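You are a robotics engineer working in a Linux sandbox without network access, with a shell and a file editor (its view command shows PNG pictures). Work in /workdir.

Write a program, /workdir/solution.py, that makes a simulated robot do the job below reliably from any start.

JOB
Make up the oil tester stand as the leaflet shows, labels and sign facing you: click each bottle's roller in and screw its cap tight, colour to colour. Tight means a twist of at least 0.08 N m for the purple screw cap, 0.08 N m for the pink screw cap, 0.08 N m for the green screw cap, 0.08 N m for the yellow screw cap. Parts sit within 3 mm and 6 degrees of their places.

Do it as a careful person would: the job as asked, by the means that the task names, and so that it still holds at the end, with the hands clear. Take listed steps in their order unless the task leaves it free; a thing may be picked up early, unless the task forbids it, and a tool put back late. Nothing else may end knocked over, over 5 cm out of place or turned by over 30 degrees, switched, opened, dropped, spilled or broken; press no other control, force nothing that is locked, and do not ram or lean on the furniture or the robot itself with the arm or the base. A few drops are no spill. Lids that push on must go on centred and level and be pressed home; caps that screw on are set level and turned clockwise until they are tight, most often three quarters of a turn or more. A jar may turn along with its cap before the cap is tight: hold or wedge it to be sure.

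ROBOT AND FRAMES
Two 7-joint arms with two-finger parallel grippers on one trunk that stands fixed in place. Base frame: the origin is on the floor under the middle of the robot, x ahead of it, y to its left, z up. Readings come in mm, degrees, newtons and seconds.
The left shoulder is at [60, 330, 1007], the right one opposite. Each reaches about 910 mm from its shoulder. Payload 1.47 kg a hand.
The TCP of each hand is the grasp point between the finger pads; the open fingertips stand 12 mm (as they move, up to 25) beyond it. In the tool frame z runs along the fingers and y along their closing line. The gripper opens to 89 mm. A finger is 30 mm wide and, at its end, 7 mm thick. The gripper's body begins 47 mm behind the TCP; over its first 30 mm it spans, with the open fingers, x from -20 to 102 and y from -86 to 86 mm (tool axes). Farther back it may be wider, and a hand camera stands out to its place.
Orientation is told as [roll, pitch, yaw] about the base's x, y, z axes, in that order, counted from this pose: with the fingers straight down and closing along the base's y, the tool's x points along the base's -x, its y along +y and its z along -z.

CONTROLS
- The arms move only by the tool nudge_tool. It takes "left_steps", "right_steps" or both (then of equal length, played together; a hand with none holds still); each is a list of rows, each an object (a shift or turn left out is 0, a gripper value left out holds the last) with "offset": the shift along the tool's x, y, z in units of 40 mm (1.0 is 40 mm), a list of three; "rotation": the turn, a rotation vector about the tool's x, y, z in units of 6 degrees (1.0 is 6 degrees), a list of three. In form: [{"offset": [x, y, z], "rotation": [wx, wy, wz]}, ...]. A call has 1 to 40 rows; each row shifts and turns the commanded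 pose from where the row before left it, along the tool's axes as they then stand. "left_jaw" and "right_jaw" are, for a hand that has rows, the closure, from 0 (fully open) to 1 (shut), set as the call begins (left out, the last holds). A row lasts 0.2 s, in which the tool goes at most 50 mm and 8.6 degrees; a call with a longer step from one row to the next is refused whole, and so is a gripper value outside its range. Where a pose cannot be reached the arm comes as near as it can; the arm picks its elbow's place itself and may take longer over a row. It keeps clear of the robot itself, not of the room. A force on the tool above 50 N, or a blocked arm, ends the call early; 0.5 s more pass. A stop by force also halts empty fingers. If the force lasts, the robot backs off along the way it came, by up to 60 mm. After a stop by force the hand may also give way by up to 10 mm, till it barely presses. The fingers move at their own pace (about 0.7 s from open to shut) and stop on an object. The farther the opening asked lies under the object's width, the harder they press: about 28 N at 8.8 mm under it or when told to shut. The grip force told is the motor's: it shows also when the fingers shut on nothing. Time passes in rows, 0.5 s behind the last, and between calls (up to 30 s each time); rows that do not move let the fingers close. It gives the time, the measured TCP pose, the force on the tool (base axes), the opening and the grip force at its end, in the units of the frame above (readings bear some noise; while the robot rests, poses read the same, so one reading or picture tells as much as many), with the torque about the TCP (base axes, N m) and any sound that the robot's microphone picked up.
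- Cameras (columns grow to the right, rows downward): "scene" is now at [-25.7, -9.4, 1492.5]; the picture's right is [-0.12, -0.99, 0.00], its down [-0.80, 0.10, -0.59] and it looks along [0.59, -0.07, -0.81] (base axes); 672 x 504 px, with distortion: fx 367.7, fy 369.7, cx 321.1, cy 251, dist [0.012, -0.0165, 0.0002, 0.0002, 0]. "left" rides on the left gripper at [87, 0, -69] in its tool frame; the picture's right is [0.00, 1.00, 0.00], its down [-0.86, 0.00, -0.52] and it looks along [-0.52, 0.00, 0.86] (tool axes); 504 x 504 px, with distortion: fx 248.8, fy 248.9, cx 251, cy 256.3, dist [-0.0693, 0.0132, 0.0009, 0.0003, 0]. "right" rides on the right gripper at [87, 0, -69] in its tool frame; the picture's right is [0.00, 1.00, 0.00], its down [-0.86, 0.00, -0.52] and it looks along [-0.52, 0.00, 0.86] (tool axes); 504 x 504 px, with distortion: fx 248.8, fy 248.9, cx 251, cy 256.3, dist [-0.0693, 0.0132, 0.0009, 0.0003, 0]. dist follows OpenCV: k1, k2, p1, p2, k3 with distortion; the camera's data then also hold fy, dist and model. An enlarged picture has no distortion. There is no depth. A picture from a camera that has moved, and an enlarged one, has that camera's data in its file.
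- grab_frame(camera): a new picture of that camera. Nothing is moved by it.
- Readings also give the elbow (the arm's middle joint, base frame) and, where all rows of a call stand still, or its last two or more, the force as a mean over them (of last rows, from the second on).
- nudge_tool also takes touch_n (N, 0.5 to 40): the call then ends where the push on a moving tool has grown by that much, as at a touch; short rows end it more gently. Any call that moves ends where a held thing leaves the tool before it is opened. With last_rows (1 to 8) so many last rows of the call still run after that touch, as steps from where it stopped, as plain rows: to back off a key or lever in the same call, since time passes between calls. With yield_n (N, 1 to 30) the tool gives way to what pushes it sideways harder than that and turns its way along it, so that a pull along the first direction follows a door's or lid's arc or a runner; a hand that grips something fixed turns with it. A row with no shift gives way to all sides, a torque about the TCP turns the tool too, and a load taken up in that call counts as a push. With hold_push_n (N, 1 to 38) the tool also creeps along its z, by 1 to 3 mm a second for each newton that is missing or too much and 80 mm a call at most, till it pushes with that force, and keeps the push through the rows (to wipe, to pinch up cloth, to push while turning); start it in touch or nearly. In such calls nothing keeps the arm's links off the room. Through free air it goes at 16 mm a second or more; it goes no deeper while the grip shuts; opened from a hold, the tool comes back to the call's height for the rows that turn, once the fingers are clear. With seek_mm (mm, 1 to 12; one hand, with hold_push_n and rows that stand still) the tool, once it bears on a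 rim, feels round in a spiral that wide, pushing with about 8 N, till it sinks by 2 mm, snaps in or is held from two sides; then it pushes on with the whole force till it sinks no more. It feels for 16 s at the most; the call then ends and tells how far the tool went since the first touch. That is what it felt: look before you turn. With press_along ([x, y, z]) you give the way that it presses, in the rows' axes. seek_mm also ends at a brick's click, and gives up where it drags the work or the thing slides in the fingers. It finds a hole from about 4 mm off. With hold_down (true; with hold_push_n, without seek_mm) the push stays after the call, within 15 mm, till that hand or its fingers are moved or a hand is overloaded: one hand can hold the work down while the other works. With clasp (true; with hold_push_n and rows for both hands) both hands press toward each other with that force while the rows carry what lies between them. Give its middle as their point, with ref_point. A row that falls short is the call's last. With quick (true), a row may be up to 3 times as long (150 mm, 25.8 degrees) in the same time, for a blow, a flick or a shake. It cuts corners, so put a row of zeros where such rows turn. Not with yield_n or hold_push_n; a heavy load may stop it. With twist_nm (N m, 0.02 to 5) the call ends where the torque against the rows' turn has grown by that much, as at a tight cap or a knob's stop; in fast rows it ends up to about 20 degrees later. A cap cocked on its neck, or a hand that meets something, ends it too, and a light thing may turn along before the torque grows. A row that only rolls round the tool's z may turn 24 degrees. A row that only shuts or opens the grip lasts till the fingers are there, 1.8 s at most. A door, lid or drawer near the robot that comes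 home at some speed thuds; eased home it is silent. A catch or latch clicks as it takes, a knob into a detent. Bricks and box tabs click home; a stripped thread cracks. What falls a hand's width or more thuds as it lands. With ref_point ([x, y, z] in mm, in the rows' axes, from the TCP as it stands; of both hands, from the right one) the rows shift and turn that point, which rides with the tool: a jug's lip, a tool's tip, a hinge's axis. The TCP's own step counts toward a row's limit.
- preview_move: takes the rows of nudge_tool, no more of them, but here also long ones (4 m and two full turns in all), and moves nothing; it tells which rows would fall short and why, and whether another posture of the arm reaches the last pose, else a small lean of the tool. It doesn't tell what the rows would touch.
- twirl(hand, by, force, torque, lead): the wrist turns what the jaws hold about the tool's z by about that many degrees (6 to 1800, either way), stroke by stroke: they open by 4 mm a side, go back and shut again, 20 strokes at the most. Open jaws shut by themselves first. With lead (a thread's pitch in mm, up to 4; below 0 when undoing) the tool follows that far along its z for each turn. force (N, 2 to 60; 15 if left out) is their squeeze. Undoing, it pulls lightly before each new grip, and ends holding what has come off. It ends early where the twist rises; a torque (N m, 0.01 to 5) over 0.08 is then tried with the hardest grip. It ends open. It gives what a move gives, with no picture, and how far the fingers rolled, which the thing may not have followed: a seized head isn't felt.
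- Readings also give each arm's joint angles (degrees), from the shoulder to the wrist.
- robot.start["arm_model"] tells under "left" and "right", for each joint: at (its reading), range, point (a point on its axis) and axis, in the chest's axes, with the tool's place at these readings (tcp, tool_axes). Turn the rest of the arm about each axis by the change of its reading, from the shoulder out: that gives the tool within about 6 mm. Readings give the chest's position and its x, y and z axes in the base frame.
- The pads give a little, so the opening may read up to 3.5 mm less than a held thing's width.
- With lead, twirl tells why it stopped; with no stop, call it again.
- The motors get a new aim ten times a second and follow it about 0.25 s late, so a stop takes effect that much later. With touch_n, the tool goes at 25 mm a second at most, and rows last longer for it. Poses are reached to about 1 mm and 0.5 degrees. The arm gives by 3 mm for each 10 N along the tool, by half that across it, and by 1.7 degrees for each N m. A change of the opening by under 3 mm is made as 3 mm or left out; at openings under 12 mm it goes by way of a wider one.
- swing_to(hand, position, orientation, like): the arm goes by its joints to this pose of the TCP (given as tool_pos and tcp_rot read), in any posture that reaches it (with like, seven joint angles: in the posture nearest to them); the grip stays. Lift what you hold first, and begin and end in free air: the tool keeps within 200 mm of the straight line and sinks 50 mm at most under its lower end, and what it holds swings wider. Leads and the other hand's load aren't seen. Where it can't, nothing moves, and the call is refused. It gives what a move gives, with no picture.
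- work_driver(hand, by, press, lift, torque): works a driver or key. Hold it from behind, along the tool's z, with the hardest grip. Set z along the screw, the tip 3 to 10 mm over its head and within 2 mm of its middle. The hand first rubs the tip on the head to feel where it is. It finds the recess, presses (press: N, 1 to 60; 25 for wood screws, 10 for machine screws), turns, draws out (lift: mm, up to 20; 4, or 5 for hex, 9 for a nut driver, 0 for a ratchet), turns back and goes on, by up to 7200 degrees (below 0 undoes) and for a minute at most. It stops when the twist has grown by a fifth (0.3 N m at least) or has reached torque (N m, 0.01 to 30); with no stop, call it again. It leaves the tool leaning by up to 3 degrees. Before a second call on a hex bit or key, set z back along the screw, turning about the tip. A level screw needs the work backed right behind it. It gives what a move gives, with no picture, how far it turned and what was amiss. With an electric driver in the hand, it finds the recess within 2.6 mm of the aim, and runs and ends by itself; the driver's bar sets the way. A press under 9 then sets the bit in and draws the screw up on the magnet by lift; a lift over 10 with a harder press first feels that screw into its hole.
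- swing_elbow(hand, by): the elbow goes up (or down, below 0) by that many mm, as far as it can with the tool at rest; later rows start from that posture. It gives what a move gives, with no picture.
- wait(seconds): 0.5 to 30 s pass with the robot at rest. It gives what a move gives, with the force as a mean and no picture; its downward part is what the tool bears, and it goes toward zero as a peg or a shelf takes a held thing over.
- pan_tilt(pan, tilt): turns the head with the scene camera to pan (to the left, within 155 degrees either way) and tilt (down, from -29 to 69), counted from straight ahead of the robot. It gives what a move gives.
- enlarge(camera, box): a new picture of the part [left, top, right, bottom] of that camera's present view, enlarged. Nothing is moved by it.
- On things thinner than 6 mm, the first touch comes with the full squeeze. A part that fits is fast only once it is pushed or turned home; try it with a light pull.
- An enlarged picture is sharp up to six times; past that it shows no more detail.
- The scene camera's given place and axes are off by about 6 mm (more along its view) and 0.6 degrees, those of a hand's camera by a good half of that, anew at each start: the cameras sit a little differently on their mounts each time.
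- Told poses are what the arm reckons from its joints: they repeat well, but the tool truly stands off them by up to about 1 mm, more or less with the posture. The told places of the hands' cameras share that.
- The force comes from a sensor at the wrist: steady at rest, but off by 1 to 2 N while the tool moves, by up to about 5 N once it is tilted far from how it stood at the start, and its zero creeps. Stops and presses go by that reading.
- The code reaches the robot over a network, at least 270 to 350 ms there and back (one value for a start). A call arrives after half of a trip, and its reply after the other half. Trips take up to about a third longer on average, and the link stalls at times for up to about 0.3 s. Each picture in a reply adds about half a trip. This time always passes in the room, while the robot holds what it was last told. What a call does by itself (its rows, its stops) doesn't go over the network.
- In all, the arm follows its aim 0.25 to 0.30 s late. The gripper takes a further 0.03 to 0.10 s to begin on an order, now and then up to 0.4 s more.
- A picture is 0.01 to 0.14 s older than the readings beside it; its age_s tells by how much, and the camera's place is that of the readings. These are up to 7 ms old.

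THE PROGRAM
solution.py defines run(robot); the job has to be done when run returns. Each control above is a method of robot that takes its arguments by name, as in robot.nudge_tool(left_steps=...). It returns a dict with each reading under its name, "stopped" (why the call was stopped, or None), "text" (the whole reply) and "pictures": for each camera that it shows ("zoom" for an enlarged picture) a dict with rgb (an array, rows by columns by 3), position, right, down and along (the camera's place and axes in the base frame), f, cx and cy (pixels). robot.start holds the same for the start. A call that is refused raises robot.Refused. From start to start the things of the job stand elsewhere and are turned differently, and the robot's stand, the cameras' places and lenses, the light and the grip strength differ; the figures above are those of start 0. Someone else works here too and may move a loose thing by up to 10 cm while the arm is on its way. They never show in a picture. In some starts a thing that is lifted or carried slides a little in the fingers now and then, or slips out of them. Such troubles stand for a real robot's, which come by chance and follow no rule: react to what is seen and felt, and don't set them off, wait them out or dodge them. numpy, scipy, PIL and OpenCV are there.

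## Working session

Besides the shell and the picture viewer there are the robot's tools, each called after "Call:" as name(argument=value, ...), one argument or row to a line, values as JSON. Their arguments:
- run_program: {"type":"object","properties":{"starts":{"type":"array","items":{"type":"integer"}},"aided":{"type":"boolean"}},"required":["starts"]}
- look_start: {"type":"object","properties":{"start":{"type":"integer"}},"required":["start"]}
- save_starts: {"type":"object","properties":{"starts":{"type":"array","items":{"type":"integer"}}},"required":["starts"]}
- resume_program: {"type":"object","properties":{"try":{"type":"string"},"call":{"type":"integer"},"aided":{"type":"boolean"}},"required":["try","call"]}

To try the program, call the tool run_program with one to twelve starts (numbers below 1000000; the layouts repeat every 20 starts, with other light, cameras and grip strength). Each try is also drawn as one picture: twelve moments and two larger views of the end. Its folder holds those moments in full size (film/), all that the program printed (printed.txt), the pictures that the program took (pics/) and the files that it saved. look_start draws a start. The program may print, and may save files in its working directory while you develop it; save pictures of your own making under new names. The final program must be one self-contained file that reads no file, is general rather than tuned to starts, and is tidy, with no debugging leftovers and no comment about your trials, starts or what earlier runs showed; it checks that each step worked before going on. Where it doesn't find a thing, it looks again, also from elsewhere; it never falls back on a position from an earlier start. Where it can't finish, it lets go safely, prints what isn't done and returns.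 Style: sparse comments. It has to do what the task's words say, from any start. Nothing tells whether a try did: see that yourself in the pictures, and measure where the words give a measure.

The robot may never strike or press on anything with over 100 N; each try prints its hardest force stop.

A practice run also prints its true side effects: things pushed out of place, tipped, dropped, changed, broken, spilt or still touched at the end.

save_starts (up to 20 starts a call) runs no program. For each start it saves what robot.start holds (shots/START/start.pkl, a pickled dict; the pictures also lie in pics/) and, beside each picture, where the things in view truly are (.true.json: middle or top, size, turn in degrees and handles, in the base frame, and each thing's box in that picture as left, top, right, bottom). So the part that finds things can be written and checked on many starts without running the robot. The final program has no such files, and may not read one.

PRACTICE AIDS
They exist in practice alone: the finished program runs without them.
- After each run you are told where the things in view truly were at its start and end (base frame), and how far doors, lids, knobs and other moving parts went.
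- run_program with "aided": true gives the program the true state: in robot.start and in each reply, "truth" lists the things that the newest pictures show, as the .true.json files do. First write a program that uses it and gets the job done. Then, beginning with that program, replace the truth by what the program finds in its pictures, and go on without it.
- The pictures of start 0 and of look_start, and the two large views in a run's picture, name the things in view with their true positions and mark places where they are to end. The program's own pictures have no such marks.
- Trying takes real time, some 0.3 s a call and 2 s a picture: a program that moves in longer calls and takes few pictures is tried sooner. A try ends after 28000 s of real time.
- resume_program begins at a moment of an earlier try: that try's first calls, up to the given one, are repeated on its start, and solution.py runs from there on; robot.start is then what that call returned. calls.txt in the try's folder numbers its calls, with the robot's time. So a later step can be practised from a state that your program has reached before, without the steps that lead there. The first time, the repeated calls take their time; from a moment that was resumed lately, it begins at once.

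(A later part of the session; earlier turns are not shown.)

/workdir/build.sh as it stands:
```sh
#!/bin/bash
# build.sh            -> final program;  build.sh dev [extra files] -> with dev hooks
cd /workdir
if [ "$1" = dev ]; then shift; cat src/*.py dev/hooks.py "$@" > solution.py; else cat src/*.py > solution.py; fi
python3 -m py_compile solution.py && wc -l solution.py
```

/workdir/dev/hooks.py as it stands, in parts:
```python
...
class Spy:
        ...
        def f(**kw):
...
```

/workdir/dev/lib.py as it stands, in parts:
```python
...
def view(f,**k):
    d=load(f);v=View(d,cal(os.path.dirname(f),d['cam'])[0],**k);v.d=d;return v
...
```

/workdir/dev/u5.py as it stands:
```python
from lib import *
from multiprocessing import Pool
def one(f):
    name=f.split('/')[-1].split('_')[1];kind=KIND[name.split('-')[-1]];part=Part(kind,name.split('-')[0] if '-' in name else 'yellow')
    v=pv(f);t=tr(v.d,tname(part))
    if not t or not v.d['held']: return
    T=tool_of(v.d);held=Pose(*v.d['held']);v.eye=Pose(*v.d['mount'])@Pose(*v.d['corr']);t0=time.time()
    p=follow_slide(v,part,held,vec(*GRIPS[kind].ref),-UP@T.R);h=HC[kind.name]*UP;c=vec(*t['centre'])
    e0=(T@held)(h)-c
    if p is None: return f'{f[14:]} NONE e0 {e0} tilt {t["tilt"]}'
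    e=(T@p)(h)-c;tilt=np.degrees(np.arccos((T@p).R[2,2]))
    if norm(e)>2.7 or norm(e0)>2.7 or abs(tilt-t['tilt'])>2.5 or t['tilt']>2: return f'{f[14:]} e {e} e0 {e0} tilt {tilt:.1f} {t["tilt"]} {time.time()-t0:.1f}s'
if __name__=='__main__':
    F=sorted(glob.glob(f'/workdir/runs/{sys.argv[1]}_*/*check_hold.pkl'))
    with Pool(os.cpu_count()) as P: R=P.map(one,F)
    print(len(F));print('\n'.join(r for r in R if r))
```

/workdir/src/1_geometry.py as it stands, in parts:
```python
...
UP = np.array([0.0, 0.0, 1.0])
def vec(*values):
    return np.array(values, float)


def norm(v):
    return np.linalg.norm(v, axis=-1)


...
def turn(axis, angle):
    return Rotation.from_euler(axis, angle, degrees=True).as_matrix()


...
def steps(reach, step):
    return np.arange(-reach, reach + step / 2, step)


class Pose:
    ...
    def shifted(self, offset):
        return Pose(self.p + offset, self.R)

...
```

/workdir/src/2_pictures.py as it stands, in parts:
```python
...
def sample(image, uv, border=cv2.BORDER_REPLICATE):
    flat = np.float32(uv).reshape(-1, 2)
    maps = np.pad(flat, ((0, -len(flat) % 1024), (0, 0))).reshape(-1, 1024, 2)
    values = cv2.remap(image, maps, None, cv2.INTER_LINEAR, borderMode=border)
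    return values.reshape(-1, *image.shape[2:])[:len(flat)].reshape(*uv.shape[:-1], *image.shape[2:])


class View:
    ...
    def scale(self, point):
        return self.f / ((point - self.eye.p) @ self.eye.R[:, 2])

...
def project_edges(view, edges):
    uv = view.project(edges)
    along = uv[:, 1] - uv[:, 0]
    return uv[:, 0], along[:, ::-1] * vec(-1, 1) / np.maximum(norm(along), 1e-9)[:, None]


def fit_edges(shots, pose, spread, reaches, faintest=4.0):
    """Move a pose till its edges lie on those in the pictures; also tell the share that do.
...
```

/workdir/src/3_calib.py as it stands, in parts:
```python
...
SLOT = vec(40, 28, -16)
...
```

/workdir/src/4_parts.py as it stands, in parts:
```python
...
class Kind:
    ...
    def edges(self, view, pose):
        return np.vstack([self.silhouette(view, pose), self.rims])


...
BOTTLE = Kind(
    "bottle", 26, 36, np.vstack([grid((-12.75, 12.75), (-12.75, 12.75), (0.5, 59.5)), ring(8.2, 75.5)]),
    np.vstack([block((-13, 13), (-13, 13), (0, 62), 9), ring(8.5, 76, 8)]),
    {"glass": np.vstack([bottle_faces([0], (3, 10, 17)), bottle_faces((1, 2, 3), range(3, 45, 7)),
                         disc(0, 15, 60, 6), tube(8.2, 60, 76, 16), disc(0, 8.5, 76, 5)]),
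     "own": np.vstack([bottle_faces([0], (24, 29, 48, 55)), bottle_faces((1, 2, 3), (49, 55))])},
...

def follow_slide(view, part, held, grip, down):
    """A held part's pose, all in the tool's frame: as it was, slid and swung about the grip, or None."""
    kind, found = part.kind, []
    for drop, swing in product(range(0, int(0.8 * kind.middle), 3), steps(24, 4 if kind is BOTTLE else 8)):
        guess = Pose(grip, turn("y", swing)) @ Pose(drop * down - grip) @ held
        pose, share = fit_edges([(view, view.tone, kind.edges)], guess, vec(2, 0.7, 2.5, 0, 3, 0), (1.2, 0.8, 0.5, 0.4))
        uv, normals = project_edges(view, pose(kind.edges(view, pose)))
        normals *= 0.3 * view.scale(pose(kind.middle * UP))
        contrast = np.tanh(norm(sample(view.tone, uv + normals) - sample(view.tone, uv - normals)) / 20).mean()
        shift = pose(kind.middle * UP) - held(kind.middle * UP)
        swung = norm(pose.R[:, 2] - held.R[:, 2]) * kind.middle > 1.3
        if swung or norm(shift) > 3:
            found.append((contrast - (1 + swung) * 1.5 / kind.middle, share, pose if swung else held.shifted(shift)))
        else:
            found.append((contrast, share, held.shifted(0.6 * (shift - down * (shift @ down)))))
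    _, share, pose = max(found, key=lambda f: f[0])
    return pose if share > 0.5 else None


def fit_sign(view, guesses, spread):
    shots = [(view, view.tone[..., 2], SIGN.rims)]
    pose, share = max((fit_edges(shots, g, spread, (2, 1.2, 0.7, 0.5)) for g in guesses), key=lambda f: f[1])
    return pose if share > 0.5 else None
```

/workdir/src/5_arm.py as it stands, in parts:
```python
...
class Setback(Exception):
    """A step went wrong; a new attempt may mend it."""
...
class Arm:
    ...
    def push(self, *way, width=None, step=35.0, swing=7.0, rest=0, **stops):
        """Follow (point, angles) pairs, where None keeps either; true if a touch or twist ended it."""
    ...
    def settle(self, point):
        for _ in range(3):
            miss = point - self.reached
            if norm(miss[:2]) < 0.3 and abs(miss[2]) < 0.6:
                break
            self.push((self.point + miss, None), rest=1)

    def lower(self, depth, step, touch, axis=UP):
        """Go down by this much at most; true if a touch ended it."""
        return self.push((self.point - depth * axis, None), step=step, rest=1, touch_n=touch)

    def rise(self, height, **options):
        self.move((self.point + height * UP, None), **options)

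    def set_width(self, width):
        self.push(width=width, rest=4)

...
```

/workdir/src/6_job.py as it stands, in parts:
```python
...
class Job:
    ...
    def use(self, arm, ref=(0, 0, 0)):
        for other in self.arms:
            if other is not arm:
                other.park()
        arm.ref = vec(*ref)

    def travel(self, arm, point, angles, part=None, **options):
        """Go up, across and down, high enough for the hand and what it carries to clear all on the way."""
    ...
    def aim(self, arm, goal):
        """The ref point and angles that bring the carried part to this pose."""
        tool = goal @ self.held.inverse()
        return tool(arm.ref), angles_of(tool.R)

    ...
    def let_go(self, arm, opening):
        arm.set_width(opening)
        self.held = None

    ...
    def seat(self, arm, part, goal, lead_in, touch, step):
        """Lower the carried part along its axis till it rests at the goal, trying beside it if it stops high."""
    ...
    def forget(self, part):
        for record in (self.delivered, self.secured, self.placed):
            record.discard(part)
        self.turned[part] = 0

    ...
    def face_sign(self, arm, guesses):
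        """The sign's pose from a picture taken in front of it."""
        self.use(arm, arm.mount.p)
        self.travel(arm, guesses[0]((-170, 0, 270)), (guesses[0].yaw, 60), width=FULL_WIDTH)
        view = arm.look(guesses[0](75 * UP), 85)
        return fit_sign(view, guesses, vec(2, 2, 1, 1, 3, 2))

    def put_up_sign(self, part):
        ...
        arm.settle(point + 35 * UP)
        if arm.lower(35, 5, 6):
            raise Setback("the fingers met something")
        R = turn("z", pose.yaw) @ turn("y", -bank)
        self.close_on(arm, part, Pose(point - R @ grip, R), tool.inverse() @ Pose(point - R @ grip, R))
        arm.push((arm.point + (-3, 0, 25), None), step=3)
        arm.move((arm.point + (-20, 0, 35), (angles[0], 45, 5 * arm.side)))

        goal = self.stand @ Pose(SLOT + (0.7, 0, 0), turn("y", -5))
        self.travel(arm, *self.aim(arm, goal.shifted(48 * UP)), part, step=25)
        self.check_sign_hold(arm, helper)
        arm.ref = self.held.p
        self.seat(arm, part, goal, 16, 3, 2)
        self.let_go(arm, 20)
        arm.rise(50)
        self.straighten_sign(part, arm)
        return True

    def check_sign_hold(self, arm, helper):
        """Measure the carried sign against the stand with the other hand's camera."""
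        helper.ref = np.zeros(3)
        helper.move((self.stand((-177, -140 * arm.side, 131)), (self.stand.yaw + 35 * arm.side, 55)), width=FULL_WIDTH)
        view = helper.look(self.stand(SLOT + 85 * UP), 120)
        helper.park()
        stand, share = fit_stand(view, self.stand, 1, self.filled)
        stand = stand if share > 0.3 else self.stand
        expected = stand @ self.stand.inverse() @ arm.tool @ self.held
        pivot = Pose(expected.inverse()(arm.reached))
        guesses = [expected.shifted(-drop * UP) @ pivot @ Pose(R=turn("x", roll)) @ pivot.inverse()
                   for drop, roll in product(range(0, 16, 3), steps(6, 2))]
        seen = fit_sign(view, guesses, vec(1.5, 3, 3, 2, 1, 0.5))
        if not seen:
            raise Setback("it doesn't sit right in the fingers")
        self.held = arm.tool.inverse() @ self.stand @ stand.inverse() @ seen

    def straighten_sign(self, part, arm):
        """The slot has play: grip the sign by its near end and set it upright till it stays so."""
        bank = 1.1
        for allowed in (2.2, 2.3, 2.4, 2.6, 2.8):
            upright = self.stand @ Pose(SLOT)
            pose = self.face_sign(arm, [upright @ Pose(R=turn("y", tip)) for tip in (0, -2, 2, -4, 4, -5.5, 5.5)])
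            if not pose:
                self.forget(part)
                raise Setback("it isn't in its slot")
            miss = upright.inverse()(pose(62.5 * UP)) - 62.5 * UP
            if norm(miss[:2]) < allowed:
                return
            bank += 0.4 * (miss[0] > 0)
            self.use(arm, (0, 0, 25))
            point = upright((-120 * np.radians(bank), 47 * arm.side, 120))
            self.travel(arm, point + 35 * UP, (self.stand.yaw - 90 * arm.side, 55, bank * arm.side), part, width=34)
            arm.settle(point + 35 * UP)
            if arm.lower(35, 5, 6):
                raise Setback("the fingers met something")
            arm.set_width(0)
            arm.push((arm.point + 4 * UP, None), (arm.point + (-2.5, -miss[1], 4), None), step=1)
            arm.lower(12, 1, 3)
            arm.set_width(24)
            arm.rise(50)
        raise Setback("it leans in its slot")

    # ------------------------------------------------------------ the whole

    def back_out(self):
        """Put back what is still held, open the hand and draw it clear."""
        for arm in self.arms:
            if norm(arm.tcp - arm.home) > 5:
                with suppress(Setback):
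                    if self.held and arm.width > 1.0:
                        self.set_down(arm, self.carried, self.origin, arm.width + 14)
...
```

```bash
cd /workdir && python3 - <<'E'
p='src/4_parts.py';s=open(p).read()
old=s[s.index("def follow_slide"):s.index("def fit_sign")]
new='''def follow_slide(view, part, held, grip, down):
    """A held part's pose, all in the tool's frame: as it was, slid and swung about the grip, or None."""
    kind, found = part.kind, []
    usual = len(kind.edges(view, held))
    for drop, swing in product(range(0, int(0.8 * kind.middle), 3), steps(24, 4 if kind is BOTTLE else 8)):
        guess = Pose(grip, turn("y", swing)) @ Pose(drop * down - grip) @ held
        pose, share = fit_edges([(view, view.tone, kind.edges)], guess, vec(2, 0.7, 2.5, 0, 3, 0), (1.2, 0.8, 0.5, 0.4))
        uv, normals = project_edges(view, pose(kind.edges(view, pose)))
        normals *= 0.3 * view.scale(pose(kind.middle * UP))
        contrast = np.tanh(norm(sample(view.tone, uv + normals) - sample(view.tone, uv - normals)) / 20)
        score = (contrast - 0.4).sum() / usual
        shift = pose(kind.middle * UP) - held(kind.middle * UP)
        swung = norm(pose.R[:, 2] - held.R[:, 2]) * kind.middle > 1.3
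        if swung or norm(shift) > 3:
            found.append((score - (1 + 0.3 * swung) * 1.5 / kind.middle, share, pose))
        else:
            found.append((score, share, held.shifted(0.6 * (shift - down * (shift @ down)))))
    _, share, pose = max(found, key=lambda f: f[0])
    return pose if share > 0.5 else None


'''
s=s.replace(old,new);open(p,'w').write(s)
E
cd dev; sed -i 's/np.arccos((T@p).R\[2,2\])/np.arccos(min(1,(T@p).R[2,2]))/' u5.py; time python3 u5.py '03[0123]' | cut -c1-170
```

```text
280
031_start0/028_pink-bottle_check_hold.pkl e [-0.1   0.79 -0.62] e0 [-1.37  0.7  15.2 ] tilt 4.8 5 0.9s
031_start16/043_purple-roller_check_hold.pkl e [-0.43 -0.51  0.23] e0 [-0.83 -0.52  0.23] tilt 0.5 3 0.2s
031_start2/112_purple-cap_check_hold.pkl e [-0.48  0.36 -0.7 ] e0 [-0.42  0.66 -0.7 ] tilt 0.1 4 0.2s
031_start8/050_yellow-bottle_check_hold.pkl e [-0.02  0.56 -0.17] e0 [0.27 0.52 4.84] tilt 0.9 1 0.9s
031_start9/025_pink-bottle_check_hold.pkl e [-0.32  0.46 -0.62] e0 [-0.71  0.42  3.19] tilt 0.4 0 0.9s
031_start9/138_purple-cap_check_hold.pkl e [ 0.73  0.12 -1.51] e0 [ 0.88  0.92 -1.51] tilt 0.3 3 0.3s
032_start2/019_purple-bottle_check_hold.pkl e [-0.05  0.08 -0.9 ] e0 [-0.27  0.12  4.42] tilt 0.4 0 0.8s
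032_start2/026_pink-bottle_check_hold.pkl e [ 0.45 -0.07 -0.34] e0 [0.7  0.01 6.67] tilt 0.9 1 0.9s
032_start2/103_yellow-bottle_check_hold.pkl e [ 0.37 -0.7   0.97] e0 [-1.41 -0.69 14.89] tilt 15.2 17 0.8s
032_start2/105_yellow-bottle_check_hold.pkl e [2.73 1.   0.63] e0 [-1.48  1.12  0.48] tilt 9.5 16 0.9s
032_start2/106_yellow-bottle_check_hold.pkl e [-1.13  0.62  0.08] e0 [-0.86  0.74  0.08] tilt 0.1 16 1.0s
032_start2/107_yellow-bottle_check_hold.pkl e [ 0.74 -0.22  0.58] e0 [ 0.3  -0.02  0.58] tilt 0.1 16 0.8s
032_start2/108_yellow-bottle_check_hold.pkl e [1.52 0.13 0.7 ] e0 [0.97 0.31 0.7 ] tilt 0.1 16 0.8s
032_start2/109_yellow-bottle_check_hold.pkl e [-6.22  1.29 -0.84] e0 [1.15 1.1  0.15] tilt 12.3 16 0.8s
032_start2/110_yellow-bottle_check_hold.pkl e [ 1.87 -0.21  0.54] e0 [ 1.94 -0.25  0.54] tilt 0.3 16 0.8s
032_start2/111_yellow-bottle_check_hold.pkl e [ 2.05  0.2  -0.16] e0 [ 2.33  0.11 -0.16] tilt 0.3 16 0.9s
032_start2/112_yellow-bottle_check_hold.pkl e [3.62 0.02 0.54] e0 [ 3.86 -0.24  0.54] tilt 0.3 16 0.9s
032_start2/116_purple-roller_check_hold.pkl e [ 0.49 -0.22 -1.07] e0 [ 0.09 -0.07 -1.07] tilt 0.1 3 0.2s
033_start0/044_purple-roller_check_hold.pkl e [ 0.15 -0.16  0.32] e0 [-0.22  0.08  0.32] tilt 0.4 6 0.2s
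033_start2/025_pink-bottle_check_hold.pkl e [ 2.24  0.19 -0.12] e0 [ 1.78  0.21 -0.59] tilt 2.5 0 0.8s
033_start3/037_yellow-bottle_check_hold.pkl e [-1.27 -0.94 -2.3 ] e0 [-1.65 -1.03 -2.3 ] tilt 0.2 0 0.8s
033_start3/073_pink-cap_check_hold.pkl e [-1.85 -0.89 -1.1 ] e0 [-2.71 -1.67 -1.1 ] tilt 0.1 0 0.2s
033_start8/033_green-bottle_check_hold.pkl e [-0.8   0.49  0.47] e0 [-0.65  0.47 14.7 ] tilt 1.3 3 0.8s
033_start8/035_green-bottle_check_hold.pkl e [ 0.59  0.43 -0.55] e0 [-0.34  0.46 -0.61] tilt 3.0 3 0.8s
033_start8/036_green-bottle_check_hold.pkl e [0.5  0.28 0.15] e0 [-0.06  0.29  0.09] tilt 3.0 3 0.9s
033_start8/037_green-bottle_check_hold.pkl e [-0.17  0.44 -0.57] e0 [-0.48  0.44 -0.61] tilt 2.9 3 0.8s
033_start8/038_green-bottle_check_hold.pkl e [ 0.15  0.04 -0.45] e0 [-0.26  0.04 -0.32] tilt 2.4 3 0.8s
033_start8/039_green-bottle_check_hold.pkl e [1.66 1.   0.26] e0 [0.38 0.99 0.09] tilt 4.1 3 1.0s
033_start8/040_green-bottle_check_hold.pkl e [1.74 0.79 1.46] e0 [0.44 0.78 1.19] tilt 4.3 3 0.9s
033_start8/041_green-bottle_check_hold.pkl e [0.8 0.4 0.1] e0 [-0.03  0.39 -0.02] tilt 3.6 3 0.8s
033_start8/042_green-bottle_check_hold.pkl e [ 0.43  0.09 -0.21] e0 [ 0.15  0.09 -0.11] tilt 2.8 3 0.8s
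033_start8/043_green-bottle_check_hold.pkl e [-3.56  0.51 -1.11] e0 [-3.5   0.5  -1.11] tilt 0.1 10 0.8s
033_start8/044_green-bottle_check_hold.pkl e [-2.65  0.37 -0.71] e0 [-2.6   0.37 -0.71] tilt 0.2 10 0.7s
033_start8/045_green-bottle_check_hold.pkl e [-3.    0.25 -0.12] e0 [-2.96  0.25 -0.12] tilt 0.3 10 0.7s
033_start8/046_green-bottle_check_hold.pkl e [-2.6   0.02 -0.1 ] e0 [-2.54  0.03 -0.1 ] tilt 0.2 10 0.8s
033_start8/047_green-bottle_check_hold.pkl e [-3.38  0.41 -0.8 ] e0 [-3.32  0.42 -0.8 ] tilt 0.1 10 0.8s
033_start8/048_green-bottle_check_hold.pkl e [-2.83  0.56 -0.02] e0 [-2.77  0.56 -0.02] tilt 0.3 10 0.8s
033_start8/049_green-bottle_check_hold.pkl e [-3.11  0.56 -0.42] e0 [-3.05  0.56 -0.42] tilt 0.3 10 0.8s
033_start8/050_green-bottle_check_hold.pkl e [-2.69  1.12 -0.64] e0 [-2.62  1.13 -0.64] tilt 0.2 10 0.8s
033_start8/084_yellow-roller_check_hold.pkl e [ 0.53  0.03 -0.07] e0 [ 0.69 -0.26 -0.07] tilt 0.3 3 0.2s
real	1m20.790s
user	2m23.927s
sys	0m0.187s
```

```bash
cd /workdir && python3 - <<'E'
p='src/6_job.py';s=open(p).read()
old=s[s.index("    def straighten_sign(self"):s.index("    # ------------------------------------------------------------ the whole")]
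new='''    def straighten_sign(self, part, arm):
        """The slot has play: grip the sign by its near end and set it upright till it stays so."""
        upright, bank = self.stand @ Pose(SLOT), 1.1
        for allowed in (1.7, 1.7, 1.9, 2.1, 2.2, 2.3):
            pose = self.face_sign(arm, [upright @ Pose(R=turn("y", tip)) for tip in (0, -2, 2, -4, 4, -5.5, 5.5)])
            if not pose:
                self.forget(part)
                raise Setback("it isn't in its slot")
            tip = np.degrees(pose.R[:, 2] @ upright.R[:, 0])
            if abs(tip) < allowed:
                return
            bank += 0.4 if tip > 0 else -0.2
            self.use(arm, (0, 0, 25))
            point = upright((-120 * np.radians(bank), 47 * arm.side, 120))
            self.travel(arm, point + 35 * UP, (self.stand.yaw - 90 * arm.side, 55, bank * arm.side), part, width=34)
            arm.settle(point + 35 * UP)
            if arm.lower(35, 5, 6):
                raise Setback("the fingers met something")
            arm.set_width(0)
            arm.push((arm.point + 4 * UP, None), (arm.point + (-2.5, 0, 4), None), step=1)
            arm.lower(12, 1, 3)
            arm.set_width(24)
            arm.rise(50)
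        raise Setback("it leans in its slot")

'''
s=s.replace(old,new)
s=s.replace("for drop, roll in product(range(0, 16, 3), steps(6, 2))]","for drop, roll in product(range(0, 19, 3), steps(20, 2))]")
old=s[s.index("        goal = self.stand @ Pose(SLOT + (0.7, 0, 0)"):s.index("        self.let_go(arm, 20)")]
new='''        goal = self.stand @ Pose(SLOT + (0.7, 0, 0), turn("y", -5))
        for distance in (140, 170, 110, 200):
            try:
                arm.ref = vec(0, 0, 25)
                self.travel(arm, *self.aim(arm, goal.shifted(48 * UP)), part, step=25)
                self.check_sign_hold(arm, helper, distance)
                arm.ref = self.held.p
                self.seat(arm, part, goal, 16, 3, 2)
                break
            except Setback:
                if distance == 200 or arm.width < 1:
                    raise
'''
s=s.replace(old,new)
s=s.replace("def check_sign_hold(self, arm, helper):","def check_sign_hold(self, arm, helper, distance):").replace("self.stand((-177, -140 * arm.side, 131))","self.stand((-177, -distance * arm.side, 131))")
open(p,'w').write(s)
E
./build.sh dev
```

```text
1496 solution.py
```

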